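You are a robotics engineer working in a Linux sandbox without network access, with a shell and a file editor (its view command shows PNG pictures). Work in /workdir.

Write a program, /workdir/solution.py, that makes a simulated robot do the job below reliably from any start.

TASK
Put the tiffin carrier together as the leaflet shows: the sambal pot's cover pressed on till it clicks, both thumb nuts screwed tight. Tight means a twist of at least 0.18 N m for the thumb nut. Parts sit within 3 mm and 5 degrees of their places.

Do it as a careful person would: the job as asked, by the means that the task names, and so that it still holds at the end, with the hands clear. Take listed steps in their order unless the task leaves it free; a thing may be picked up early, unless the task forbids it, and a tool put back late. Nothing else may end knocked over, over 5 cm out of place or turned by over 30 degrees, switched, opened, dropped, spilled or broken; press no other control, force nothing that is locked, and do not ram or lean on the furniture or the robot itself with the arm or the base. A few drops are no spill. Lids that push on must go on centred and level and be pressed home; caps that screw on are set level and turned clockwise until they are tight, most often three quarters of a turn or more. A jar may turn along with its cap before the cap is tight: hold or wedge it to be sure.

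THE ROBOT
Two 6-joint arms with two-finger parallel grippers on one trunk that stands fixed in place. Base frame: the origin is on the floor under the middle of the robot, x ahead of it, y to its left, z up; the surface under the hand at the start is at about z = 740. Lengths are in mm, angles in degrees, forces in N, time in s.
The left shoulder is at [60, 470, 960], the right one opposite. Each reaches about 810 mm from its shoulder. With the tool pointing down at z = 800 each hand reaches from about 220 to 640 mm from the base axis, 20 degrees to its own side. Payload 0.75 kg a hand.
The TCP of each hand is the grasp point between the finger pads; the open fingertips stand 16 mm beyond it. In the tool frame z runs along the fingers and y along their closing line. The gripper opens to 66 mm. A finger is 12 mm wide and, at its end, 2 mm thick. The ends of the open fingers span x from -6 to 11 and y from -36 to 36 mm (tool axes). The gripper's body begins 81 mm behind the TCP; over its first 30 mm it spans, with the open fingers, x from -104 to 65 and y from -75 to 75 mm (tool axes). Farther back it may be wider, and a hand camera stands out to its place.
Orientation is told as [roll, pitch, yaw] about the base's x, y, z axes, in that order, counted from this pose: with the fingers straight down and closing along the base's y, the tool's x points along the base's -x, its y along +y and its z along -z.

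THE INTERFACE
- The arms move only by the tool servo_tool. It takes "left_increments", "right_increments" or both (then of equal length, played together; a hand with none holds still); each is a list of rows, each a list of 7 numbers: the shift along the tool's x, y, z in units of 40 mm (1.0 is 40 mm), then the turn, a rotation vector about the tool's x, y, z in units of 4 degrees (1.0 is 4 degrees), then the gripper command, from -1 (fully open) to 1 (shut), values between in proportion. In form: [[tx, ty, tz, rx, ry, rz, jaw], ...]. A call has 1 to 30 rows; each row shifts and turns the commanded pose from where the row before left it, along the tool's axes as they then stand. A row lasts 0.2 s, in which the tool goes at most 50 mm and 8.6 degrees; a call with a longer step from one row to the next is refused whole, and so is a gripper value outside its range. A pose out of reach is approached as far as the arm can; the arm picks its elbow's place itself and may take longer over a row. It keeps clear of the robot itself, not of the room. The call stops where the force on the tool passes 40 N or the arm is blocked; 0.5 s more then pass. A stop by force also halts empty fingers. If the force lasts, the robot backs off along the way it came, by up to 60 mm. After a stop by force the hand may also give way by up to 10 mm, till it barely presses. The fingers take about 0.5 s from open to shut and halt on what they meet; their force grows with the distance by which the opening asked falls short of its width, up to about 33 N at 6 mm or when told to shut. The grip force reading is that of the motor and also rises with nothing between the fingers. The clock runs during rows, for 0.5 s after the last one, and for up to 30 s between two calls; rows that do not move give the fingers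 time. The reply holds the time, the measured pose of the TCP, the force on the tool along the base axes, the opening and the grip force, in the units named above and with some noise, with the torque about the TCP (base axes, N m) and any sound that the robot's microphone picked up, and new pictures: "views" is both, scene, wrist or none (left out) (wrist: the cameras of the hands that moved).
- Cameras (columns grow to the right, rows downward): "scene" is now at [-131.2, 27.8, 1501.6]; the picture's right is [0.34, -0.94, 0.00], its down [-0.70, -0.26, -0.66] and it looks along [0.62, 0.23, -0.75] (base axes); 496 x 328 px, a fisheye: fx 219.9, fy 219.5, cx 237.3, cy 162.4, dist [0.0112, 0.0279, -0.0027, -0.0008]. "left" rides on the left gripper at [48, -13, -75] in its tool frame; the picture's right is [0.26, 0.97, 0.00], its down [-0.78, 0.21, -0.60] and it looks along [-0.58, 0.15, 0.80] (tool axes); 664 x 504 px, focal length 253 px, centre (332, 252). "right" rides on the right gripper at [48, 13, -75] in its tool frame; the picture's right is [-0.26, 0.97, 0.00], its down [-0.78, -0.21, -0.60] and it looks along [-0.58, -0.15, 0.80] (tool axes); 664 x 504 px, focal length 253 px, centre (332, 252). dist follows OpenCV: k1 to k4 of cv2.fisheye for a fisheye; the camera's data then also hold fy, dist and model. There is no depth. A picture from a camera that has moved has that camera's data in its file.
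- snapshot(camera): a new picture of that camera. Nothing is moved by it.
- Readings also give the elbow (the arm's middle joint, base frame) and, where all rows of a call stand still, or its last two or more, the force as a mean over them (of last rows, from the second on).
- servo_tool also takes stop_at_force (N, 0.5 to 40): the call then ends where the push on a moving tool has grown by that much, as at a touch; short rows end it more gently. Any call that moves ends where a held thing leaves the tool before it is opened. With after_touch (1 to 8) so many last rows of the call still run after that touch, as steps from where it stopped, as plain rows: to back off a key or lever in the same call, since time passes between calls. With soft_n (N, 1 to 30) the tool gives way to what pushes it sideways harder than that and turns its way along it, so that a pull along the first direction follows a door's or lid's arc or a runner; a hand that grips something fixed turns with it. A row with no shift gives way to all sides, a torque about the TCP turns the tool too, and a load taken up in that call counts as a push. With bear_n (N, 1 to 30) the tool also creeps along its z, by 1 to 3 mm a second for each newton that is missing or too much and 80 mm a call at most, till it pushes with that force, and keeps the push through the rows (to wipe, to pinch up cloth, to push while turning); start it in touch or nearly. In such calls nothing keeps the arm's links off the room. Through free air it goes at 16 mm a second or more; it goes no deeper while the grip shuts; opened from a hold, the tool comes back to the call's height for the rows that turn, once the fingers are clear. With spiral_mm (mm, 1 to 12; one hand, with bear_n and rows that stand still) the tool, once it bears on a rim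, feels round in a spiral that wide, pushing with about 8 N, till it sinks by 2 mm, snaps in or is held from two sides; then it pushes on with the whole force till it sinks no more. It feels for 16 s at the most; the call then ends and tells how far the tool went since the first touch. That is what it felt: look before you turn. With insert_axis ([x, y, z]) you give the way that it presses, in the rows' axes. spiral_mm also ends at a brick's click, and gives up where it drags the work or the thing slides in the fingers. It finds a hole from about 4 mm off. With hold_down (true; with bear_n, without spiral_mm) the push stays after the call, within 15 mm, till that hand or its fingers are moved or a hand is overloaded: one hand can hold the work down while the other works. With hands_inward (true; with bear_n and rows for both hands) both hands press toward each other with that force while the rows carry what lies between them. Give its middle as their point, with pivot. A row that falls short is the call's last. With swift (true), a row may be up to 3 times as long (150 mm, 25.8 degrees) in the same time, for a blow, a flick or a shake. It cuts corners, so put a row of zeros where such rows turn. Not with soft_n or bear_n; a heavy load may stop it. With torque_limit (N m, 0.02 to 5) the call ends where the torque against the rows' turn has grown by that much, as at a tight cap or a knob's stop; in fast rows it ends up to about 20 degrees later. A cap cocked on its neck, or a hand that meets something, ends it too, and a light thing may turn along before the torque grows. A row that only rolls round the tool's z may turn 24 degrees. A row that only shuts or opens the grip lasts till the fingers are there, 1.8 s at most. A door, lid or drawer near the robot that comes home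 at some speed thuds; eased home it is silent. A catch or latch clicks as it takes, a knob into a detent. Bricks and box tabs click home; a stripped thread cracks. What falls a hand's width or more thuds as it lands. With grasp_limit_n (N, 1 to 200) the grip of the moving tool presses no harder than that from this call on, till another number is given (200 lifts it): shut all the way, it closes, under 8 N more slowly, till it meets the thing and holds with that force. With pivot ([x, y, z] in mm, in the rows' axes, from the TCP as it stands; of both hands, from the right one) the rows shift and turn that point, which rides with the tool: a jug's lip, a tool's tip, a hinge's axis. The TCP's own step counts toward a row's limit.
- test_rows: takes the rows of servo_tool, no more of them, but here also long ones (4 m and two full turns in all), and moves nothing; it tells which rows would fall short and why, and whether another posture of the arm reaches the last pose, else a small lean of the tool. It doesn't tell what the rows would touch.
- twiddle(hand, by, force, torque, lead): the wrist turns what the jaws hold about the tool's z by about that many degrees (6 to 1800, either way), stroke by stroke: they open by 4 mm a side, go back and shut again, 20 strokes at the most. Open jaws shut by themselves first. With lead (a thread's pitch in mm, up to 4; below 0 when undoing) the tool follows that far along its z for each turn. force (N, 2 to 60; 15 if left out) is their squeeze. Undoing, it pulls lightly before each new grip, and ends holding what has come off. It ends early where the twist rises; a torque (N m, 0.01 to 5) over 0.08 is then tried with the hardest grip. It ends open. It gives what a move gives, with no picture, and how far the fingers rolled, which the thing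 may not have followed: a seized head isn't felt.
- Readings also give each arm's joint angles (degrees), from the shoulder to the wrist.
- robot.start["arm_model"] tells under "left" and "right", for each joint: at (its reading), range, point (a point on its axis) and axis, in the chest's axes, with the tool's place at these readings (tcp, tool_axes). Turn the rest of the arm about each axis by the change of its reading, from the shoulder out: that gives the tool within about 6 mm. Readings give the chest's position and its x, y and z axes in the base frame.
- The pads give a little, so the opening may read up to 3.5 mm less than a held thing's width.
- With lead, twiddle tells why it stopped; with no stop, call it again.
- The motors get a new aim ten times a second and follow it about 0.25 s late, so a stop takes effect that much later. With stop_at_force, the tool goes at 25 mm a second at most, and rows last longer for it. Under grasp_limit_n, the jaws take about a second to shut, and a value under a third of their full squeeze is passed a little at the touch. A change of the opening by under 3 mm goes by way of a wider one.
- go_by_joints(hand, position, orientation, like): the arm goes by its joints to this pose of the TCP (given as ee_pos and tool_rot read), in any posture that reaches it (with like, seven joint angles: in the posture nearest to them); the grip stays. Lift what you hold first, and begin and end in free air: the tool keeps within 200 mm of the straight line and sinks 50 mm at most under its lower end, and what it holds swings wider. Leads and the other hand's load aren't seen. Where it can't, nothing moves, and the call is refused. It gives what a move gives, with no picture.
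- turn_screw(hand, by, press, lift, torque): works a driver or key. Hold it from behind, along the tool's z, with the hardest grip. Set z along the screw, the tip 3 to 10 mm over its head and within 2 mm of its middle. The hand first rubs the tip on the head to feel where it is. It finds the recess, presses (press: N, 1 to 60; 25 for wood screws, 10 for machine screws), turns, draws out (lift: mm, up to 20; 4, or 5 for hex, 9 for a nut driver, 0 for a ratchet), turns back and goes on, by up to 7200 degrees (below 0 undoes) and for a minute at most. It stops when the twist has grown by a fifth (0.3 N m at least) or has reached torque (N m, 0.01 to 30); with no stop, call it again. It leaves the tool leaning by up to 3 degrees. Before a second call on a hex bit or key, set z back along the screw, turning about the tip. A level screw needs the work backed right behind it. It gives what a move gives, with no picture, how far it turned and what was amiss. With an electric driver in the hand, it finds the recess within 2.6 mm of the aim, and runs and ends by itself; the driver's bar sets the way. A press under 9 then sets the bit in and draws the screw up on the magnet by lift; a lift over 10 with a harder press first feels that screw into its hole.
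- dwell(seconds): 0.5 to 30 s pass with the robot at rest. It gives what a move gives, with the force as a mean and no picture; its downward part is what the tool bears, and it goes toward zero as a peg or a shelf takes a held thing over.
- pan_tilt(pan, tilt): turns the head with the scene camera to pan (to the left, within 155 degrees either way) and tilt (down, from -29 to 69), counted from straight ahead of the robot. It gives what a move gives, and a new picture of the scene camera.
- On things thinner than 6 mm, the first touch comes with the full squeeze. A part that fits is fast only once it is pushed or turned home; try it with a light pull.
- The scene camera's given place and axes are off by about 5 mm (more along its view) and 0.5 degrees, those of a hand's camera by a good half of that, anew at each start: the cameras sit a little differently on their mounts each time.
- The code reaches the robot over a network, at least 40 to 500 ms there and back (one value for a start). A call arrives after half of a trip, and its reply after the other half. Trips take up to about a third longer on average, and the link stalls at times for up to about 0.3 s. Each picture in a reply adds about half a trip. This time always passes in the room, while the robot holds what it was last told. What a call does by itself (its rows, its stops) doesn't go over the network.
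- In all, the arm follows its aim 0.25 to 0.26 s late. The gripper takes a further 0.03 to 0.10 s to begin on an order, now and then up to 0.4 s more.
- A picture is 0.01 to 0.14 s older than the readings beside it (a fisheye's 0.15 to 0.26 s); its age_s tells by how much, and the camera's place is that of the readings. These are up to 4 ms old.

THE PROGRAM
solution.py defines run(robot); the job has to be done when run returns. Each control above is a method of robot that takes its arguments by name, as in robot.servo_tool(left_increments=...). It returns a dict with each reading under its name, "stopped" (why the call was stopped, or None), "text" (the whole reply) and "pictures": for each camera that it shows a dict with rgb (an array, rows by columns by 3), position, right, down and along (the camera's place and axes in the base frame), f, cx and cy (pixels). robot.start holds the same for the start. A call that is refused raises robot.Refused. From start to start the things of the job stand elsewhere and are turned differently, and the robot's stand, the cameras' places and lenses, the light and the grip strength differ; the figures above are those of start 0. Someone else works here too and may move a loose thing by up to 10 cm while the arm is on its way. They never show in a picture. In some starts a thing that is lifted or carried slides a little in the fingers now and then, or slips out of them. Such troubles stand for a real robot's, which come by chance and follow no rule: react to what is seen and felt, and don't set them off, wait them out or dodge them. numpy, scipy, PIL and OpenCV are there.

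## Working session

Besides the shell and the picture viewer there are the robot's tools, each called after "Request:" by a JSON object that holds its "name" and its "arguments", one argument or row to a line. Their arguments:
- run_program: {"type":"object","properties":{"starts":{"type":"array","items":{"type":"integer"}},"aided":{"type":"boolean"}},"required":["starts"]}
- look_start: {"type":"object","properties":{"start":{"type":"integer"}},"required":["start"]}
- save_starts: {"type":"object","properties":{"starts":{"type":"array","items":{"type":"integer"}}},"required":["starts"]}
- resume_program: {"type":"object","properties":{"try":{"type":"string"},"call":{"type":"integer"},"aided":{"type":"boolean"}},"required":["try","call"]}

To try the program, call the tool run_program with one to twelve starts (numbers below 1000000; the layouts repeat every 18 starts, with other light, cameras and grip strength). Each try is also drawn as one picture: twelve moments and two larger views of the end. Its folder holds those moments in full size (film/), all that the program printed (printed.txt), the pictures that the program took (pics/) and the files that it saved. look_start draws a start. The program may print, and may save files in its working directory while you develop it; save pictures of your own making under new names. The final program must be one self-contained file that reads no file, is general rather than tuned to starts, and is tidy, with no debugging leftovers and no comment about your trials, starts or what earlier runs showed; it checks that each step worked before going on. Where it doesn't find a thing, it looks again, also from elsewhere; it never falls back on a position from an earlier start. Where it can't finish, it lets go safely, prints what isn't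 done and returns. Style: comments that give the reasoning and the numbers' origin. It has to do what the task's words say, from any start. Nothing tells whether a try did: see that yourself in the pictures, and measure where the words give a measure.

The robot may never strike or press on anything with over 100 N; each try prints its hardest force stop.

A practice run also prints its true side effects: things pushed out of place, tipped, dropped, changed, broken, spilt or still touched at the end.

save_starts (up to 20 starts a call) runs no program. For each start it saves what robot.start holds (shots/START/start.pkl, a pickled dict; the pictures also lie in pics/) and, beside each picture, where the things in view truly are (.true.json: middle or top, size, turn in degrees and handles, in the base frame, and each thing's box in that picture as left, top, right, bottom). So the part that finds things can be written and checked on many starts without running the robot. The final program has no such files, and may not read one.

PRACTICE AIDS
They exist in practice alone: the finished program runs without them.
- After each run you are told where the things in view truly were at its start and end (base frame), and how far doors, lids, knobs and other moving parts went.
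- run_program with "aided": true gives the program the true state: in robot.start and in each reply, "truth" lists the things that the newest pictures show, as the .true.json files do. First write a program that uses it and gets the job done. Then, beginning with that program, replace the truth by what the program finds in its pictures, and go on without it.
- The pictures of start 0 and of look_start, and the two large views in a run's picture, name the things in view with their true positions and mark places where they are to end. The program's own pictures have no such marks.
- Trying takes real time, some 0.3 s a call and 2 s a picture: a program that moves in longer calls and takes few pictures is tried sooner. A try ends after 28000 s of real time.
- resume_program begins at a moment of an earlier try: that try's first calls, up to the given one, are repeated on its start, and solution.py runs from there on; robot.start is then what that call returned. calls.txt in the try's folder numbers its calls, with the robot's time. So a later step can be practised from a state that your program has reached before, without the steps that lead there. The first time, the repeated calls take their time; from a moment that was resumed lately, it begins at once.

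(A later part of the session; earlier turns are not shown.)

```bash
cd /workdir && cat src/60_finding.py src/90_run.py
```

```text
# ----------------------------------------------------------------------------
# Finding the things
# ----------------------------------------------------------------------------

CELL = 2.5   # mm; the plan of the table has cells of this size
PLAN = np.stack(np.meshgrid(np.arange(140, 880, CELL), np.arange(-660, 660, CELL), indexing="ij"), -1)


class Plan:
    """The edges in some pictures, laid onto level planes over the table and averaged.  Only
    an edge that truly lies at a plane's height falls on the same spot from every side."""

    def __init__(self, pictures, blur):
        self.pictures, self.blur, self.layers = pictures, blur, {}

    def views(self, z, others=()):
        """Each picture, the pixels of the cells at this height in it, and their weights: near ones count most."""
        points = np.dstack([PLAN, np.full(PLAN.shape[:2], z)])
        for picture in self.pictures:
            local = apply(inverse(picture.camera), points)
            shown = picture.shows(points[::4, ::4].reshape(-1, 3), others).reshape(points[::4, ::4].shape[:2])
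            weight = cv2.resize(np.float32(shown), points.shape[1::-1]) * (300 / np.linalg.norm(local, axis=2)) ** 3
            yield picture, picture.project(local).astype(np.float32), weight

    def layer(self, z):
        if z not in self.layers:
            total, weights = 0, 0.01
            for picture, pixels, weight in self.views(z):
                slopes = sample(picture.slopes, pixels)
                across = np.stack([np.sum(slopes * step, -1) for step in np.gradient(pixels, axis=(0, 1))], -1)
                total += doubled(unit(across)) * (np.sum(slopes ** 2, -1) * weight)[..., None]
                weights += weight
            self.layers[z] = cv2.GaussianBlur(np.float32(total / weights[..., None]), (0, 0), self.blur / CELL)
        return self.layers[z]

    def likely(self, kind, floor, angles):
        """Poses at which the kind's outline, as seen from above, lies on edges; the best first."""
        eye = np.array([0.01, 0.01, 1e5])
        edges = kind.edges(eye)
        edges = edges[(np.abs(edges[:, 5]) < 0.1) & ~kind.hides(edges[:, :3], eye, -0.6)]
        edges = edges[::len(edges) // 80 + 1]
        rim, (rows, columns) = int(np.abs(edges[:, :2]).sum(1).max() / CELL) + 1, PLAN.shape[:2]
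        heights = np.round((floor + edges[:, 2]) / 3) * 3
        layers = {z: np.pad(self.layer(z), [(rim, rim), (rim, rim), (0, 0)]) for z in set(heights)}
        best, turn = np.zeros((2, rows, columns), np.float32)
        for angle in angles:
            cells = np.round(apply(about(2, angle), edges[:, :3])[:, :2] / CELL).astype(int) + rim
            normals = np.float32(doubled(apply(about(2, angle + 90), edges[:, 3:6])))
            mark = sum(cv2.transform(layers[z][i:i + rows, j:j + columns], normal[None])
                       for (i, j), z, normal in zip(cells, heights, normals)) / len(edges)
            turn[mark > best], best = angle, np.maximum(best, mark)
        while best.max() > 0.08:
            cell = np.unravel_index(best.argmax(), best.shape)
            yield shift(*PLAN[cell], floor) @ about(2, float(turn[cell]))
            best[np.linalg.norm(PLAN - PLAN[cell], axis=2) < 8 + kind.radius / 4] = 0

    def brassy(self, others):
        """Places of a nut's size that have much less blue than what is round them, the plainest first."""
        total, weights = 0, 0.05
        for picture, pixels, weight in self.views(ON_A_FLOOR + 12, others):
            colours = np.log(sample(picture.rgb, pixels) + 4.0)
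            total, weights = total + weight * (colours[..., 1] - colours[..., 2]), weights + weight
        spot, round_it = (cv2.GaussianBlur(total, (0, 0), mm / CELL) / cv2.GaussianBlur(weights, (0, 0), mm / CELL)
                          for mm in (6, 20))
        marks = spot - round_it
        while marks.max() > 0.2:
            place = PLAN[np.unravel_index(marks.argmax(), marks.shape)]
            log('   brassy', place, marks.max())
            yield place
            marks[np.linalg.norm(PLAN - place, axis=2) < 30] = 0

    def front_edge(self):
        """The x of the table's edge: the nearest long line along y that is almost as clear as any.
        Whatever else may be taken for it lies on the table, so a mistake is on the safe side."""
        lines = self.layer(TABLE)[PLAN[:, 0, 0] < 340][:, np.abs(PLAN[0, :, 1]) < 420, 0]
        marks = cv2.dilate(lines, np.ones((5, 1))).mean(1)   # the table may stand a little askew
        return PLAN[np.argmax(marks > 0.8 * marks.max()) + 2, 0, 0]


ON_A_FLOOR = (TABLE + TRAY_FLOOR) / 2
# Colours as log(red / green) and log(green / blue), taken from pictures under several lights.
TINTS = {SLOTTED_TIER: (-0.1, 0.24), PLAIN_TIER: (0.2, 0.7), SEATED_TIER: (0.24, 0.07)}
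RED = 0.65   # by the first of those figures the divider and the cover lie over 0.8, all else under 0.5
# From these poses an arm sees its half of the table: x, y to its own side, z, and turns about z, y and x.
OUTLOOKS = np.array([(330, 300, 1010, 0, 0, 0), (430, 300, 1010, 0, -5, 0), (420, 430, 1000, -90, 5, 0),
                     (440, 280, 1000, -90, -12, 0), (400, 150, 1010, -50, -12, 0), (330, 110, 1010, 0, 0, -15),
                     (480, 130, 1020, 0, -15, -15)])


def look_around(room):
    """Pictures of the whole table; after the first time, from poses that differ by lot."""
    pictures, stray = [], np.array([40, 40, 15, 25, 8, 8]) * bool(room.pictures)
    for arm in room.arms:
        room.park(arm.other)
        arm.set_opening(OPEN)
        for outlook in OUTLOOKS + stray * room.rng.uniform(-1, 1, OUTLOOKS.shape):
            x, y, z, yaw, lean, roll = outlook * [1, arm.sign, 1, arm.sign, 1, arm.sign]
            q = arm.reach(shift(x, y, z) @ about(2, yaw) @ about(1, lean) @ about(0, roll) @ DOWN)
            way = None if q is None else route(arm, q, room.clearance(arm))
            if way:
                arm.go(way)
                pictures.append(room.photograph(arm))
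        room.park(arm)
    return pictures


def clearest(pictures, kind, T, others, count):
    """The pictures that show most of a thing at T, and from nearest: at least half of it from 600 mm."""
    marks = {picture: picture.edges_of(kind, T, others)[1] ** 2 / np.linalg.norm(picture.camera[:3, 3] - T[:3, 3])
             for picture in pictures}
    return [picture for picture in sorted(pictures, key=marks.get)[::-1][:count] if marks[picture] > 0.5 ** 2 / 600]


def tint(pictures, kind, T, others=()):
    """The colour of a thing's body at T, between its foot and its rim."""
    points, colours = kind.points[np.abs(kind.points[:, 2] / kind.height - 0.51) < 0.36], [np.zeros((1, 3))]
    for picture in pictures:
        front = apply(T, points[~kind.hides(points, apply(inverse(T), picture.camera[:3, 3]), -0.3)])
        front = front[picture.shows(front, others)]
        if len(front):
            colours.append(sample(picture.rgb, picture.project(apply(inverse(picture.camera), front))[None])[0])
    return np.median(-np.diff(np.log(np.vstack(colours) + 4.0)), axis=0)


def calibrate(room, pictures):
    """The hands are read some degrees wrong, so the pictures do not agree at first.  The tiers
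    and the lid are plain enough in single pictures; finding them in all others puts that right."""
    rough, finds = np.diag(spread((5, 5, 10), (3, 3, 7)) ** 2), []
    for picture in pictures:
        plan = Plan([picture], 4)
        for kind in (PLAIN_TIER, LID):
            for T in itertools.islice(plan.likely(kind, ON_A_FLOOR, range(0, 180, 10)), 2):
                sighting = best_sighting(picture, kind, T, rough, [], room.rng)
                if sighting.merit > 0.7 and sighting.share > 0.6:
                    finds.append((sighting, kind))
    for first, kind in sorted(finds, key=lambda find: -find[0].merit):
        T = first.picture.camera @ first.seen
        thing = next((thing for thing in room.things if thing.kind.outline is kind.outline and not thing.stay), None)
        if thing and all(np.linalg.norm((other.pose - T)[:2, 3]) > 80 for other in room.known()):
            room.renew(thing, shift(*T[:2, 3], ON_A_FLOOR) @ about(2, heading(T)),
                       spread((40, 40, 2.5), (0.5, 0.5, 10)))
            first.stay = thing.stay
            first.picture.sightings.append(first)
            room.adjust(rounds=3)
            # Pictures taken in much the same posture are wrong in the same way, so they come first.
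            views = sorted(clearest(pictures, kind, thing.pose, room.known(thing), 9), key=lambda view: (
                view.arm is not first.picture.arm, np.abs(view.reading - first.picture.reading).sum()))
            if sum(room.sight(view, thing) for view in views if view is not first.picture) < 2:
                for picture in pictures:
                    picture.sightings = [s for s in picture.sightings if s.stay is not thing.stay]
                thing.stay = None
            room.adjust(rounds=3)


def find_furniture(room, plan):
    """The table's edge, the trays and the leaflet, which all stand about square to the robot; and the rack."""
    room.front = plan.front_edge()
    room.things = [thing for thing in room.things if thing.kind in GRASPS]
    for kind, name, count in ((TRAY, "tray", 2), (LEAFLET, "leaflet", 1)):
        places = []
        for T in plan.likely(kind, TABLE, np.arange(-24, 24, 1.5)):
            if all(np.linalg.norm((T - other)[:2, 3]) > 290 for other in places):
                places.append(T)
                room.things.append(Thing(name, kind))
                room.renew(room.things[-1], T, standing(4, 1))
            if len(places) == count:
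                break
    # Now it is known which floor each thing stands on.
    for thing in room.known():
        if thing.kind in GRASPS:
            thing.stay.expect(*room.footing(thing.kind, thing.pose, 40, 10))
        if thing.kind is DIVIDER:
            room.things.append(Thing("rack", RACK))
            room.renew(room.things[-1], level(thing.pose), standing(1, 1))
    room.adjust(rounds=3)


def best_place(room, plan, kind, hints, floors, suits=lambda T: True):
    """Tries an outline at the hints and at the likeliest free places on these floors.  Returns a mark
    up to 1 for how well several pictures agree on the best of them, and that pose; None if on none."""
    others = room.known()
    bodies = [apply(other.pose, other.kind.points) for other in others if other.kind in GRASPS]
    taken = cKDTree(np.vstack(bodies + [[0, 0, 0]]))
    angles = [0] if kind.period == ROUND else range(0, kind.period, 5)
    body = kind.points[kind.points[:, 2] > min(8, kind.height / 2)]

    def free(floor):
        places = (T for T in itertools.islice(plan.likely(kind, floor, angles), 60)
                  if T[0, 3] > room.front - 60 and suits(T))
        return itertools.islice((T for T in places if np.mean(taken.query(apply(T, body))[0] < 6) < 0.25), 6)

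    best, most, doubt = None, 0.56, np.diag(spread((2.5, 2.5, 3), (1.5, 1.5, 3)) ** 2)
    for T in itertools.chain(hints, *map(free, floors)):
        views = clearest(plan.pictures, kind, T, others, 4)
        if kind.upright in (DIVIDER, COVER) and tint(views, kind.upright, T @ kind.rest, others)[0] < RED:
            continue
        merits = [best_sighting(view, kind, T, doubt, others, room.rng).merit for view in views]
        mark = sum(sorted(np.clip(merits, 0, 1))[-3:]) / np.clip(len(views), 2, 3)
        log('   place', T[:3, 3], 'mark %.2f' % mark, len(views))
        if mark > most:
            best, most = T, mark
        if most > 0.8:
            break
    return most, best


def search(room, plan, thing):
    """A lost thing may be on the table, on a tray or on top of the carrier, or have fallen over."""
    floors = [ON_A_FLOOR] + [top.pose[2, 3] + (9 if top.kind is LID else 4)
                             for top in room.top() if thing.kind.radius < 60]
    log('search', thing.name)
    mark, T = best_place(room, plan, thing.kind, thing.hints, floors)
    if mark < 0.8 and thing.hints and thing.kind in FALLEN:
        lying = best_place(room, plan, FALLEN[thing.kind], [], floors[:1])
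        if lying[0] > mark:
            thing.kind, T = FALLEN[thing.kind], lying[1]
    if T is not None:
        room.renew(thing, T, spread((4, 4, 3), (1, 1, 5)))
        for picture in clearest(plan.pictures, thing.kind, T, room.known(thing), 4):
            room.sight(picture, thing)
        room.adjust(rounds=2)
        thing.stay.expect(*room.footing(thing.kind, thing.pose, 10, 10))


def find_carrier(room, plan):
    """Finds the carrier again by its uppermost big part.  It is moved by 100 mm at most;
    what looks like it from farther off is a loose tier."""
    top = (room.top() or [room.frame])[0]
    before, seat = top.pose, inverse(room.frame.pose) @ top.pose
    stays = {thing: thing.stay for thing in [room.frame, *room.fitted]}
    for thing in stays:
        thing.stay = None
    _, T = best_place(room, plan, top.kind, [before], [before[2, 3]],
                      lambda T: np.linalg.norm((T - before)[:3, 3]) < 125)
    for thing, stay in stays.items():
        thing.stay = stay
    if T is not None:
        room.frame.stay.pose = nearest_twin(top.kind, T, before) @ inverse(seat)
        room.stir(4, 4)
        for picture in clearest(plan.pictures, top.kind, top.pose, room.known(top), 4):
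            room.sight(picture, top)


def tell_apart(tiers, pictures):
    """The tiers have one outline; the stays of those just found are dealt out by colour."""
    stays = [tier.stay for tier in tiers]
    tints = {stay: tint(clearest(pictures, PLAIN_TIER, stay.pose, [], 5), PLAIN_TIER, stay.pose)
             for stay in stays if stay}
    order = min(itertools.permutations(stays), key=lambda order: sum(
        np.sum((tints[stay] - TINTS[tier.kind]) ** 2) for tier, stay in zip(tiers, order) if stay))
    for tier, stay in zip(tiers, order):
        tier.stay = stay


def refine(room):
    """Close pictures with the wrist turned in many ways tell how each camera sits on its hand."""
    big = [thing for thing in room.known() if thing.kind in (*TINTS, LID)]
    for arm in room.arms:
        mark = min(big, key=lambda thing: np.linalg.norm(thing.pose[:2, 3] - (380, 220 * arm.sign)))
        choices, taken = list(itertools.islice(room.viewpoints(arm, mark.pose[:3, 3]), 40)), [arm.q]
        for _ in range(5):
            taken.append(max(choices + [arm.q], key=lambda q: min(
                np.linalg.norm((q - old) * [1, 1, 1, 1, 1, 0.6]) for old in taken)))
        for q in sorted(taken[1:], key=lambda q: q[5]):
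            way = route(arm, q, room.clearance(arm))
            if way:
                arm.go(way)
                room.look(arm, big)
        room.park(arm)
    log('REFINED', *['\n  %s %s' % (thing.name, truth(room, thing)) for thing in big], *['\n  %s' % np.r_[a.offset, to_twist(inverse(a.told_mount) @ a.mount)[:3]] for a in room.arms])


def survey(room):
    """Finds all things anew, and looks up to three times for any that are missing."""
    for thing in room.known(room.frame, *room.fitted):
        if thing.kind in GRASPS:
            thing.hints, thing.stay, thing.kind = [thing.pose, *thing.hints[-3:]], None, thing.kind.upright
    for again in range(3):
        lost = [thing for thing in room.things if not thing.stay]
        pictures, first = look_around(room), room.front is None
        if first:
            calibrate(room, pictures)
            if len(room.known()) < 2:
                continue
            find_furniture(room, Plan(pictures, 3))
        plan = Plan(pictures, 2.5)
        if room.frame and not again:
            find_carrier(room, plan)
        for thing in lost:
            if not thing.stay:
                search(room, plan, thing)
        tell_apart([thing for thing in lost if thing.kind in TINTS], pictures)
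        room.adjust(rounds=3)
        if first:
            refine(room)
            find_furniture(room, Plan(pictures, 3))
        for picture in pictures:
            picture.shelve()
        log('SURVEY', room.front, *['\n  %s %s' % (thing.name, truth(room, thing) if thing.stay else 'LOST') for thing in room.things])
        if len(room.known()) == len(room.things):
            return


# ----------------------------------------------------------------------------
# The whole job
# ----------------------------------------------------------------------------


def back_off(room, arm):
    """Draws the hand out from among the things: straight up, or back along empty fingers if that is clearer."""
    if not arm.held:
        arm.set_opening(max(arm.opening, arm.width + 8))
    for step in range(8):
        clearance = room.clearance(arm)
        if step > 1 and clearance(arm.q) > 12 and not (arm.held and to_clear_rods(room, arm.held)):
            return
        ways = [shift(z=25) @ arm.tcp] + [arm.tcp @ shift(z=-25)] * (not arm.held)
        ways = [T for T in ways if arm.reach(T) is not None and T[2, 3] < 1080]
        if not ways:
            return
        arm.steer(max(ways, key=lambda T: clearance(arm.reach(T))), touching=True)


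def put_away(room, arm):
    """Stands what is still in the hand at a free place, by feel if it cannot be seen."""
    thing, clearance = arm.held, Clearance(arm, arm.grasp.letting, room.shapes(arm.held))
    for place in free_places(room, thing):
        place, _ = best_hold(arm, thing.kind, place, arm.grasp, HOVER, clearance)
        if place is not None:
            carry(room, arm, shift(z=45) @ place)
            with contextlib.suppress(Trouble):
                study(room, arm, [], FOOT * thing.kind.radius, 3, slid=6, views=1)
            room.park(arm.other)
            lower(arm, place)
            release(arm, arm.grasp.letting, HOVER)
            return
    raise Trouble(f"there is no place to put the {thing.name} down")


def withdraw(room):
    """From whatever state: both hands empty and parked.  A hand that leans is under the other one, so it goes first."""
    for arm in room.arms:
        arm.anchor()
    for arm in sorted(room.arms, key=lambda arm: (arm.held is not None, -tilt(arm.tcp))):
        if not room.is_parked(arm) or arm.held:
            back_off(room, arm)
            if arm.held:
                put_away(room, arm)
            with contextlib.suppress(Trouble):   # the other hand may be in its way for now
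                room.park(arm)
    for arm in room.arms:
        room.park(arm)


def take_stock(room):
    """Empties the hands, finds all things anew and brings the carrier back to its site.
    It may swivel about the rod that it is drawn by, so that can take a few goes."""
    for goes_left in range(3, -1, -1):
        withdraw(room)
        survey(room)
        if not (goes_left and room.frame and is_shifted(room) and draw_back(room)):
            return


def attempt(room, task, needs, action):
    """Does a step.  Whatever goes wrong, the hands withdraw, look at all things anew and begin the step again."""
    for room.failures in range(8):
        try:
            if room.failures:
                take_stock(room)
            missing = [thing.name for thing in needs if not thing.stay]
            if missing:
                raise Trouble(f"the {missing[0]} is not found")
            action()
            log('DONE', task, room.arms[0].reply['t'])
            print(f"Done with {task}.")
            return True
        except Exception as trouble:
            log('TROUBLE', task, room.arms[0].reply['t'], traceback.format_exc(-4))
            print(f"Trouble with {task}: {trouble}")
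    return False


def run(robot):
    frame, lid, handle = Thing("tiffin frame", FRAME), Thing("tiffin lid", LID), Thing("tiffin handle", HANDLE)
    green, yellow, pink = (Thing(f"{colour} tiffin tier", kind)
                           for colour, kind in zip(("green", "yellow", "pink"), TINTS))
    divider, pot, cover = Thing("tier divider", DIVIDER), Thing("sambal pot", POT), Thing("sambal pot cover", COVER)
    nuts = [Thing("thumb nut", NUT), Thing("thumb nut", NUT)]
    # Big things are looked for first, since they hide the small ones and mimic their edges.
    room = Room(robot, [green, yellow, pink, lid, frame, handle, divider, pot, cover, *nuts])

    def fitting(joint):
        return f"fitting the {joint.thing.name}", [], lambda: fit(room, joint)

    def start_next_nut():
        loose = [nut for nut in nuts if nut not in room.fitted]
        rods = [x for x in (ROD_X, -ROD_X) if all(nut in loose or nut.seat[0, 3] * x < 0 for nut in nuts)]
        # An earlier try may have left a nut on a rod already.
        pairs = [(nut, x) for nut in loose for x in rods
                 if np.linalg.norm(apply(inverse(frame.pose), nut.pose[:3, 3]) - (x, 0, 162)) < 8]
        start_nut(room, *(pairs or pairing(room, frame.pose, loose, rods)[1])[0])

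    def tightening(which, aim):
        return "tightening the nuts", nuts, lambda: tighten(room, *room.fitted[-2:][::which], aim)

    # The leaflet's order.  The divider stands across the tier's eyes, in slots that begin 31 mm
    # above its seat; the pot stands in a ring 6.6 mm deep.  One nut is brought down first so
    # that the handle lies flat, and so that it holds while the other is tightened.
    steps = [("finding the things", [], lambda: take_stock(room)),
             ("setting up the frame", [frame, *nuts], lambda: place_frame(room, frame)),
             fitting(on_rods(green, frame, 4, 43.5)),
             fitting(Joint(divider, green, shift(z=4.3) @ about(2, 90), [(50, 0, 0), (-50, 0, 0)], 31, 55, 0.6)),
             fitting(on_rods(yellow, frame, 50, 43.5)),
             fitting(on_rods(pink, frame, 96, 43.5)),
             fitting(Joint(pot, pink, shift(z=5.5), CENTRE, 6.6, 40, 0.6)),
             ("closing the sambal pot", [], lambda: close_pot(room, cover, pot)),
             fitting(on_rods(lid, frame, 141.5, 7)),
             fitting(on_rods(handle, frame, 153.5, 0)),
             ("starting the first nut", nuts, start_next_nut),
             ("starting the second nut", nuts, start_next_nut),
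             tightening(-1, SNUG), tightening(1, AIM), tightening(-1, AIM)]
    while steps and attempt(room, *steps[0]):
        steps.pop(0)
    attempt(room, "clearing the hands", [], lambda: withdraw(room))
    undone = dict.fromkeys(step[0] for step in steps)
    print("Not done: " + ", ".join(undone) if undone else "The tiffin carrier is put together.")
```

```bash
cd /workdir && cat src/70_handling.py
```

```text
# ----------------------------------------------------------------------------
# Taking hold of things and setting them down
# ----------------------------------------------------------------------------

PAD = np.array([4.0, 0, 9])   # the middle of the fingertips' pads, in tool axes
HOVER = 70   # mm above a grasp: the thing is in the camera's view, the fingers are clear of it
FOOT = np.array([(1, 0, 0), (-1, 0, 0), (0, 0.5, 0)])   # times a thing's radius: points that tell how it stands


class Grasp:
    """A way to hold a thing: the pads close on `point` (its axes) along the thing's y
    turned by `angle`.  The hand may roll about the thing's x and lean about the closing
    line; its fingertips stay above `lowest`.  `cost` tells how much less safe a hold it is."""

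    def __init__(self, point, width, opening, angle=0, lean=0, roll=0, lowest=0, cost=0, pad=PAD):
        self.width, self.opening, self.cost = width, opening, cost + abs(lean) / 12 + abs(roll) / 10
        self.point = np.array(point, float)
        # The opening on letting go: a finger that rubs would lift the thing.
        self.letting = max(width + 8, opening - 6)
        T = shift(*point) @ about(2, angle) @ about(0, roll) @ about(1, lean) @ DOWN @ shift(*-np.array(pad))
        tips = apply(T, list(itertools.product((-2, 10), (opening / 2, -opening / 2), [16])))[:, 2].min()
        self.tool = shift(z=max(lowest - tips, 0)) @ T


LEANS = (0, 15, -15, 30, -30, 42, -42)
OUTWARD, FLIPS = (0, 15, 30, 42), ((0, 1), (180, -1))   # a hand that is turned round leans the other way
# A tier is pinched at its wall, half way between the eyes, so that the hand passes between the rods.
TIER_GRASPS = [Grasp(apply(about(2, off), (0, 53.4, 36)), 2.2, 26, off + flip, lean, cost=abs(off) / 20)
               for off in (0, 12, -12, 22, -22, 32, -32) for flip in (0, 180) for lean in LEANS[:5]]
GRASPS = {
    SLOTTED_TIER: TIER_GRASPS, PLAIN_TIER: TIER_GRASPS, SEATED_TIER: TIER_GRASPS,
    FRAME: [Grasp((ROD_X, 0, 110), 6, 36, angle, lean, cost=2 * abs(np.cos(np.radians(angle))))
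            for angle in range(0, 360, 30) for lean in (*LEANS, 55, -55)],
    DIVIDER: [Grasp((x, 0, 26), 3, 22, 0, lean, cost=abs(x) / 25)
              for x in (0, 16, -16, 24, -24, 32, -32) for lean in LEANS],
    POT: [Grasp((0, 0, 24), 44, opening, 0, lean) for lean in LEANS for opening in (64, 53)],
    COVER: [Grasp((0, 0, 5), 50, opening, 0, lean, lowest=2.5) for lean in LEANS for opening in (OPEN, 59)],
    # A nut is held on the wrist's axis, so that it can be turned.
    NUT: [Grasp((0, 0, 11), 25, opening, 0, lean, lowest=6, pad=(0, 0, 9)) for lean in LEANS for opening in (46, 35)],
    LID: [Grasp((0, 0, 18), 20, 42, angle, lean, lowest=12) for angle in range(0, 180, 20) for lean in LEANS],
    HANDLE: [Grasp((x, 0, 40), 17.6, 40, 0, lean, roll, cost=abs(x) / 7)
             for x in (0, 16, -16) for lean in LEANS for roll in (0, 20, -20, 40, -40)],
    # What has fallen over is taken toward one end and leaning outward, which leaves room for the other hand.
    # The divider is then only 3 mm high, so the fingertips go right down to the floor.
    FALLEN[HANDLE]: [
        Grasp(apply(FALLEN[HANDLE].rest, (16 * end, 0, 42)), 17.6, 29, flip, lean * end * way, roll, lowest=1)
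        for end, (flip, way), lean, roll in itertools.product((1, -1), FLIPS, OUTWARD, (0, 14, -14, 28, -28))],
    FALLEN[DIVIDER]: [
        Grasp((38 * end, 0, 0), 36.6, 48, flip, lean * end * way, lowest=-2)
        for end, (flip, way), lean in itertools.product((1, -1), FLIPS, OUTWARD)],
}


def best_hold(arm, kind, T, grasp, lift, clearance, shut=None):
    """Of a thing's twin poses, the one at which this grasp has most room, down at the
    thing and `lift` mm above it; and a mark for that room, below 0 if there is too little.
    `shut` is the clearance of the fingers once they have closed."""
    best, most = None, -1
    for twin in twins(kind, T):
        tool = twin @ grasp.tool
        ends = [arm.reach(tool, 2), arm.reach(shift(z=lift) @ tool, 2)]
        if ends[0] is None or ends[1] is None:
            continue
        spare = np.min([np.minimum(q - JOINT_RANGE[:, 0], JOINT_RANGE[:, 1] - q) for q in ends])
        gap = min(clearance.of_hand(shift(z=up) @ tool) for up in (0, 25, 60) if up <= lift)
        gap = min(gap, shut.of_hand(tool)) if shut else gap
        mark = min(gap, 9) + min(spare, 20) / 4 + min(np.cos(np.radians(ends[0][5])), 0)
        if gap > 2.5 and mark > most and clearance.of_forearm(ends[0]) > 5:
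            best, most = twin, mark
    return best, most


def shut_on(room, arm, width):
    """No tray's rim may be pinched with a thing.  A tray is placed to within 5 mm, so the fingers
    are taken 2 mm farther in."""
    return Clearance(arm, max(width - 4, 0), room.furniture())


def choose_grasp(room, thing, start, goal, lift, arms, grasps=None):
    """The arm and the grasp that do best both where the thing is and at its goal."""
    best, most, shapes = None, -np.inf, room.shapes(thing)
    for arm in arms:
        at_start = functools.cache(lambda opening: Clearance(arm, opening, [*shapes, (thing.kind, start)]))
        at_goal = functools.cache(lambda opening: Clearance(arm, opening, shapes))
        shut = shut_on(room, arm, GRASPS[thing.kind][0].width)
        for grasp in grasps or GRASPS[thing.kind]:
            first = best_hold(arm, thing.kind, start, grasp, HOVER, at_start(grasp.opening), shut)[1]
            if first >= 0 and first - grasp.cost > most:
                second = best_hold(arm, thing.kind, goal, grasp, lift, at_goal(grasp.letting))[1]
                mark = (min(first, second) + (first + second) / 2) / 2 - grasp.cost - room.failures * room.rng.random()
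                if second >= 0 and mark > most:
                    best, most = (arm, grasp), mark
    return best


def hold_at(room, arm, thing, T, grasp, lift):
    """The twin of T at which the grasp fits best."""
    if thing.holder:
        clearances = [Clearance(arm, grasp.letting, room.shapes(thing))]
    else:
        clearances = [Clearance(arm, grasp.opening, room.shapes()), shut_on(room, arm, grasp.width)]
    twin, _ = best_hold(arm, thing.kind, T, grasp, lift, *clearances)
    if twin is None:
        raise Trouble(f"the {arm.side} hand has no room at the {thing.name}")
    return twin


def to_clear_rods(room, thing):
    """How far a thing has to rise till it is free of the carrier's rods; 0 if it is not near them."""
    if room.frame in (None, thing):
        return 0
    points = apply(inverse(room.frame.pose) @ thing.pose, thing.kind.points)
    near = np.hypot(np.abs(points[:, 0]) - ROD_X, points[:, 1]) < 14
    return np.max(ROD_TOP + 15 - points[near, 2], initial=0)


def seize(arm, thing, grasp):
    """Shuts the fingers on a thing, and so takes it over if the other hand has it."""
    arm.set_opening(0)
    log('   width', arm.width, arm.reply[arm.side + '_finger_force'])
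    # The pads give by up to 3.5 mm; a wider reading means that something else is caught too.
    if not max(grasp.width - 4.5, grasp.width / 3) < arm.width < grasp.width + 1.5:
        raise Trouble(f"the fingers closed to {arm.width:.0f} mm on the {thing.name}")
    if thing.holder:
        thing.holder.let_go()
    arm.held, arm.grasp, arm.grip, thing.holder = thing, grasp, inverse(arm.tcp) @ thing.pose, arm


def pick(room, arm, thing, grasp):
    """Looks at the thing from above, takes it, lifts it off and sees that it has come along."""
    arm.set_opening(OPEN)
    room.renew(thing, *room.footing(thing.kind, hold_at(room, arm, thing, thing.pose, grasp, HOVER), 2, 1.5))
    room.travel(arm, arm.reach(shift(z=HOVER) @ thing.pose @ grasp.tool))
    room.measure(thing, [], FOOT * thing.kind.radius, 3, [arm.other])
    tool = thing.pose @ grasp.tool
    room.make_way(arm, HOVER, 0)
    arm.set_opening(grasp.opening)
    # The fingertips stop just over the thing to take aim, and to see that it is still there.
    above = shift(z=min(thing.kind.height - grasp.point[2], 25) + 16) @ tool
    arm.steer(above, PAD)
    arm.settle(above, PAD, within=1.2, height=4)
    if not room.look(arm, [thing]):
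        room.measure(thing, [], FOOT * thing.kind.radius, 3, [arm.other])
        room.make_way(arm, HOVER, HOVER)
    tool = thing.pose @ grasp.tool
    arm.steer(tool, PAD, touching=True)
    arm.settle(tool, PAD, within=1.2, height=1.5, touching=True)
    miss = arm.miss(tool, PAD)
    log('pick', thing.name, arm.side, 'miss', miss * [1, 1, 1, 57, 57, 57], np.round(arm.q))
    if np.linalg.norm(miss[:3]) > 4.5:
        raise Trouble(f"the {arm.side} hand did not get down round the {thing.name}")
    seize(arm, thing, grasp)
    arm.grip = shift(y=-apply(arm.grip, grasp.point)[1]) @ arm.grip   # closing centres the thing between the fingers
    if thing in room.fitted:
        room.fitted.remove(thing)
    arm.steer(shift(z=20) @ arm.tcp, pace=8, touching=True)
    arm.steer(shift(z=max(HOVER - 20, to_clear_rods(room, thing))) @ arm.tcp, touching=True)
    study(room, arm, [], FOOT * thing.kind.radius, 6, views=1)


def study(room, arm, bases, points, within, slid=2.5, views=2):
    """Measures how these points of the held thing lie to the last of `bases`.  Since it was
    last seen it may have `slid` along the pads by so many mm, and turned by as many degrees;
    a round thing has no weight to one side that would turn it much."""
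    carry = adjoint(inverse(arm.grip) @ shift(*PAD))
    slide = spread((slid, slid / 2, slid), slid / 3 if arm.held.kind.period == ROUND else slid)
    room.renew(arm.held, arm.held.pose, carry * slide ** 2 @ carry.T + np.diag(CALIBRATED ** 2))
    room.measure(arm.held, bases, points, within, [arm.other], views)


def enter(arm, goal, point, depth):
    """Takes the held thing from just above `goal`, where it first meets its partner, to so
    many mm below.  `point` (the thing's axes) is what has to be in the right place.

    The stroke is made by the shoulder alone, which moves the hand almost straight
    down and scatters least; the start is set off by the stroke's slant."""
    point, tool = apply(arm.grip, point), goal @ inverse(arm.grip)
    end = joints_for(arm.shoulder, tool)
    arm.settle(arm.tcp_at(end - arm.drop_of(6, point)), point, within=0.6, height=3)
    miss = arm.miss(tool, point)
    log('   settled', arm.miss(arm.tcp_at(end - arm.drop_of(6, point)), point) * [1, 1, 1, 57, 57, 57])
    arm.follow([arm.q + arm.drop_of(depth - miss[2], point)], pace=2, touching=True)
    log('   entered', arm.miss(tool, point) * [1, 1, 1, 57, 57, 57])


def lower(arm, goal):
    """Lets the held thing down toward its goal and 3 mm beyond, or more if the joints stick.  The arm
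    yields about a mm for each newton, so it is sent no more than 15 mm ahead of where it has got to.
    Returns how high above its goal the thing has come to rest."""
    point, tool = arm.grip[:3, 3], goal @ inverse(arm.grip)
    height, stalls = -arm.miss(tool, point)[2], 0
    while height > 0.7 and stalls < (3 if height > 2.5 else 2):
        arm.steer(shift(z=max(height - 15, -3 - 2.5 * stalls)) @ tool, point, pace=6, touching=True)
        before, height = height, -arm.miss(tool, point)[2]
        stalls = stalls + 1 if before - height < 1.5 else 0
        log('   lower', arm.miss(tool, point) * [1, 1, 1, 57, 57, 57], arm.reply[arm.side + '_wrist_force'], arm.width)
    return height


def release(arm, opening, lift):
    """Lets go without a jerk and draws the hand straight up."""
    arm.follow([arm.q], touching=True)
    arm.let_go()
    arm.set_opening(opening)
    arm.steer(shift(z=lift) @ arm.tcp, touching=True)


def carry(room, arm, T):
    """Brings the held thing to this pose."""
    q = arm.reach(T @ inverse(arm.grip))
    if q is None:
        raise Trouble(f"the {arm.side} arm cannot bring the {arm.held.name} to its place")
    room.travel(arm, q)


def set_down(room, arm, place):
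    """Stands the held thing on the table or a tray."""
    thing = arm.held
    place = hold_at(room, arm, thing, place, arm.grasp, HOVER)
    carry(room, arm, shift(z=30) @ place)
    study(room, arm, [], FOOT * thing.kind.radius, 3, views=1)
    room.make_way(arm, 30, HOVER)
    height = lower(arm, place)
    if height > 6:
        raise Trouble(f"the {thing.name} came to rest {height:.0f} mm above its place")
    release(arm, arm.grasp.letting, HOVER)
    room.renew(thing, place, standing(3, 3))
    room.measure(thing, [], FOOT * thing.kind.radius, 2.5, room.arms)


TIP = np.array([4.0, 0, 16])   # the end of the fingers, in tool axes
STAND_OFF = shift(z=-45)       # from here a hand goes in along its fingers


def reach_in(room, arm, tools, opening, clearance):
    """Brings the hand before one of these poses, where it has much room, and returns that pose."""
    choices = []
    for T in tools:
        ends = [arm.reach(T @ STAND_OFF, 4), arm.reach(T, 4)]
        if ends[0] is not None and ends[1] is not None:
            near, far = clearance.of_hand(T), min(*map(clearance.between_arms, ends), clearance.of_hand(T @ STAND_OFF))
            if near > 3 and far > 3:
                mark = 2 * min(near, 8) + min(far, 25) - tilt(T) / 30 - np.abs(ends[0] - arm.q).sum() / 100
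                choices.append((mark, T, ends[0]))
    arm.set_opening(opening)
    for _, T, q in sorted(choices, key=lambda choice: -choice[0])[:15]:
        way = route(arm, q, room.clearance(arm))
        if way:
            log('reach_in', arm.side, 'tilt %.0f' % tilt(T), T[:3, 3], np.round(q), len(choices))
            arm.go(way)
            return T
    raise Trouble(f"the {arm.side} hand has no room to reach in")


def touch_top(room, thing, leans, *under):
    """Sets two fingertips on a flat thing's top.  Returns the arm and the pose of its hand."""
    arm = min(room.arms, key=lambda arm: np.linalg.norm(thing.pose[:3, 3] - arm.shoulder))
    room.park(arm.other)
    grasp = GRASPS[thing.kind][0]
    top, opening = level(thing.pose) @ shift(0, grasp.point[1], thing.kind.height), 0.4 * grasp.width
    tools = [top @ about(2, angle) @ about(1, lean) @ DOWN @ shift(*-TIP)
             for angle in range(0, 360, 15) for lean in leans]
    T = reach_in(room, arm, tools, opening, Clearance(arm, opening, room.shapes(thing, *under), arm.other))
    arm.settle(shift(z=7) @ T, TIP, within=1.2, height=3)
    arm.follow([arm.q + arm.drop_of(2 - arm.miss(T, TIP)[2], TIP)], pace=3, touching=True)
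    return arm, T


def slides_for(room, thing):
    """Shifts over the floor that bring a thing no nearer than 5 mm to others, unless it is so
    already: the short ones first, and of those the ones that end in the open."""
    others = cKDTree(np.vstack([apply(T, kind.points) for kind, T in room.shapes(thing)])[:, :2])
    points = apply(thing.pose, thing.kind.points)[:, :2]
    for mm in (25, 50, 90):
        steps = [mm * about(2, angle)[:2, 0] for angle in range(0, 360, 15)]
        gaps = np.array([[others.query(points + part * step)[0].min() for part in np.linspace(0, 1, 10)]
                         for step in steps])
        for k in np.argsort(-gaps[:, -1])[:12]:
            if gaps[k].min() >= min(gaps[k, 0] - 1, 5):
                yield shift(*steps[k])


def drag_free(room, thing):
    """A low thing may lie in a tray's corner, or too far off for upright fingers.  It is then drawn
    along by its top, with the hand sent 5 mm too low, which gives about as many newtons."""
    def is_handy(T):
        return choose_grasp(room, thing, T, T, HOVER, room.arms)
    if thing.pose[2, 3] + thing.kind.height > TRAY_FLOOR + 22 or is_handy(thing.pose):
        return
    room.renew(thing, *room.footing(thing.kind, thing.pose, 2, 1.5))
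    room.measure(thing, [], FOOT * thing.kind.radius, 1.5, room.arms)
    slide = next((slide for slide in slides_for(room, thing) if is_handy(slide @ thing.pose)), None)
    if slide is None:
        raise Trouble(f"there is no room to take hold of the {thing.name}")
    arm, T = touch_top(room, thing, (*LEANS, 55, -55))
    log('drag', thing.name, slide[:3, 3], arm.miss(T, TIP), arm.reply[arm.side + '_wrist_force'])
    arm.follow(list(arm.line(shift(z=-5) @ T, slide @ shift(z=-5) @ T, step=4)), pace=3, touching=True)
    log('   dragged', arm.miss(T, TIP), arm.reply[arm.side + '_wrist_force'])
    arm.steer(shift(z=HOVER) @ arm.tcp, touching=True)
    room.renew(thing, *room.footing(thing.kind, slide @ thing.pose, 8, 8))
    room.measure(thing, [], FOOT * thing.kind.radius, 2.5, room.arms)


def free_places(room, thing):
    """Level places for a thing, clear of the others and of the carrier's site, the best first."""
    others = cKDTree(np.vstack([apply(T, kind.points) for kind, T in room.shapes(thing)])[:, :2])
    site, places = cKDTree(apply(room.site, FRAME.points)[:, :2]), []
    plan = thing.kind.points[np.unique(np.round(thing.kind.points[:, :2] / 7), axis=0, return_index=True)[1]]
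    for x, y in itertools.product(range(280, 620, 15), range(-495, 496, 15)):
        if others.query((x, y))[0] > 15:
            far = min(np.linalg.norm((x, y) - arm.shoulder[:2]) for arm in room.arms)
            for angle in range(0, thing.kind.period, 45):
                T = shift(x, y, room.floor_at((x, y))) @ about(2, angle)
                points = apply(T, plan)[:, :2]
                gap, off = (min(tree.query(points, distance_upper_bound=most)[0].min(), most)
                            for tree, most in ((others, 50), (site, 100)))
                if gap > 10 and off > (65 if thing.kind is NUT else 40) and points[:, 0].min() > room.front + 15:
                    cost = np.linalg.norm(T[:3, 3] - thing.pose[:3, 3]) / 8 + max(far - 480, 0) / 2 - gap - off / 2
                    places.append((cost, T))
    # Places close to one that has been tried would fail for the same reason.
    tried = []
    for _, T in sorted(places, key=lambda place: place[0]):
        if all(np.abs(apply(T, FOOT * 60) - apply(before, FOOT * 60)).max() > 35 for before in tried):
            tried.append(T)
            yield T


def set_aside(room, thing, suits=lambda T: True):
    """Moves a thing to a free place near by that `suits` what comes next."""
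    drag_free(room, thing)
    for T in itertools.islice(filter(suits, free_places(room, thing)), 60):
        way = choose_grasp(room, thing, thing.pose, T, HOVER, room.arms)
        if way:
            log('aside', thing.name, T[:3, 3], way[0].side)
            pick(room, way[0], thing, way[1])
            set_down(room, way[0], T)
            return
    raise Trouble(f"there is no place to move the {thing.name} to")


def second_grasps(room, giver, goal, lift):
    """The ways in which the other hand can take a fallen thing from this one and bring it upright to
    its goal, the best first.  Each is a grasp, and the upright pose that it is meant for in the fallen axes."""
    thing, taker, found = giver.held, giver.other, []
    in_way = np.vstack([hand_body(giver.sign, opening).points for opening in (giver.width, giver.grasp.opening)])
    at_goal = functools.cache(lambda opening: Clearance(taker, opening, room.shapes(thing)))
    for grasp in GRASPS[thing.kind.upright]:
        mark = best_hold(taker, thing.kind.upright, goal, grasp, lift, at_goal(grasp.letting))[1]
        hand = hand_body(taker.sign, grasp.opening)
        for upright in twins(thing.kind.upright, thing.kind.rest):
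            tool = giver.grip @ upright @ grasp.tool
            near, far = (hand.distance(apply(inverse(T), in_way)).min() for T in (tool, tool @ STAND_OFF))
            if mark >= 0 and near > 8 and far > ELBOW_ROOM + 5:
                found.append((mark - grasp.cost + min(near, 18) / 2, grasp, upright))
    return [way[1:] for way in sorted(found, key=lambda way: -way[0])]


def meeting(room, giver, tool):
    """Joint angles for the giver, drawn by lot, at which the other hand gets to the pose `tool` of the
    giver's axes.  The hands meet above all other things, each leaning in from its own side."""
    clearances, best, spare = {arm: Clearance(arm, OPEN, room.shapes(giver.held)) for arm in room.arms}, None, 5
    lots = room.rng.uniform((360, -120, 950, -60, 20, -180), (560, 120, 1040, 60, 70, 180), (3000, 6))
    for x, y, z, yaw, lean, roll in lots:
        T = shift(x, y, z) @ about(2, yaw) @ about(0, -lean * giver.sign) @ about(2, roll) @ DOWN
        stops = [(arm, end @ back) for arm, end in ((giver, T), (giver.other, T @ tool))
                 for back in (shift(), STAND_OFF)]
        if all(arm.reach(stop, spare) is not None for arm, stop in stops):
            if all(clearances[arm](arm.reach(stop)) > 25 for arm, stop in stops):
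                best, spare = giver.reach(T), spare + 2
    return best


def hand_over(room, giver, goal, lift):
    """A thing that was picked up on its side is passed to the other hand, which takes it by its top."""
    thing, taker, points = giver.held, giver.other, FOOT * giver.held.kind.radius
    study(room, giver, [], points, 2)
    room.park(taker)
    for grasp, upright in second_grasps(room, giver, goal, lift)[:12]:
        tool = upright @ grasp.tool
        q = meeting(room, giver, giver.grip @ tool)
        if q is not None:
            break
    else:
        raise Trouble(f"the hands find no way to pass the {thing.name}")
    room.travel(giver, q)
    study(room, giver, [], points, 2, views=1)
    reach_in(room, taker, [thing.pose @ tool], grasp.opening, Clearance(taker, grasp.opening, room.shapes(thing)))
    taker.settle(thing.pose @ tool @ shift(z=-30), PAD, within=1.5)
    room.renew(thing, thing.pose, spread(2, 1))
    if not room.look(taker, [thing]):
        raise Trouble(f"the {thing.name} is not to be seen in the {giver.side} hand")
    taker.settle(thing.pose @ tool, PAD, within=1.2, height=1.5, touching=True)
    log('hand over', taker.miss(thing.pose @ tool, PAD), grasp.point, np.round(giver.q), np.round(taker.q))
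    seize(taker, thing, grasp)
    thing.kind, taker.grip = thing.kind.upright, taker.grip @ upright
    giver.set_opening(giver.grasp.opening)
    giver.steer(giver.tcp @ STAND_OFF, touching=True)
    study(room, taker, [], points, 3, views=1)


def fetch(room, thing, goal, lift, arms, grasps=None):
    """Picks a thing up with a grasp that also serves at its goal.  Where there is none,
    it is first put down elsewhere.  Returns the arm, and the twin of the goal that suits it."""
    has_fallen = thing.kind is not thing.kind.upright

    def way_from(T):
        return choose_grasp(room, thing, T, T if has_fallen else goal, lift, arms, grasps)
    drag_free(room, thing)
    if not way_from(thing.pose):
        set_aside(room, thing, way_from)
    way = way_from(thing.pose)
    if not way:
        raise Trouble(f"no hand can take the {thing.name} to its place")
    arm, grasp = way
    log('fetch', thing.name, arm.side, grasp.point, grasp.cost)
    pick(room, arm, thing, grasp)
    if has_fallen:
        hand_over(room, arm, goal, lift)
    return thing.holder, hold_at(room, thing.holder, thing, goal, thing.holder.grasp, lift)
```

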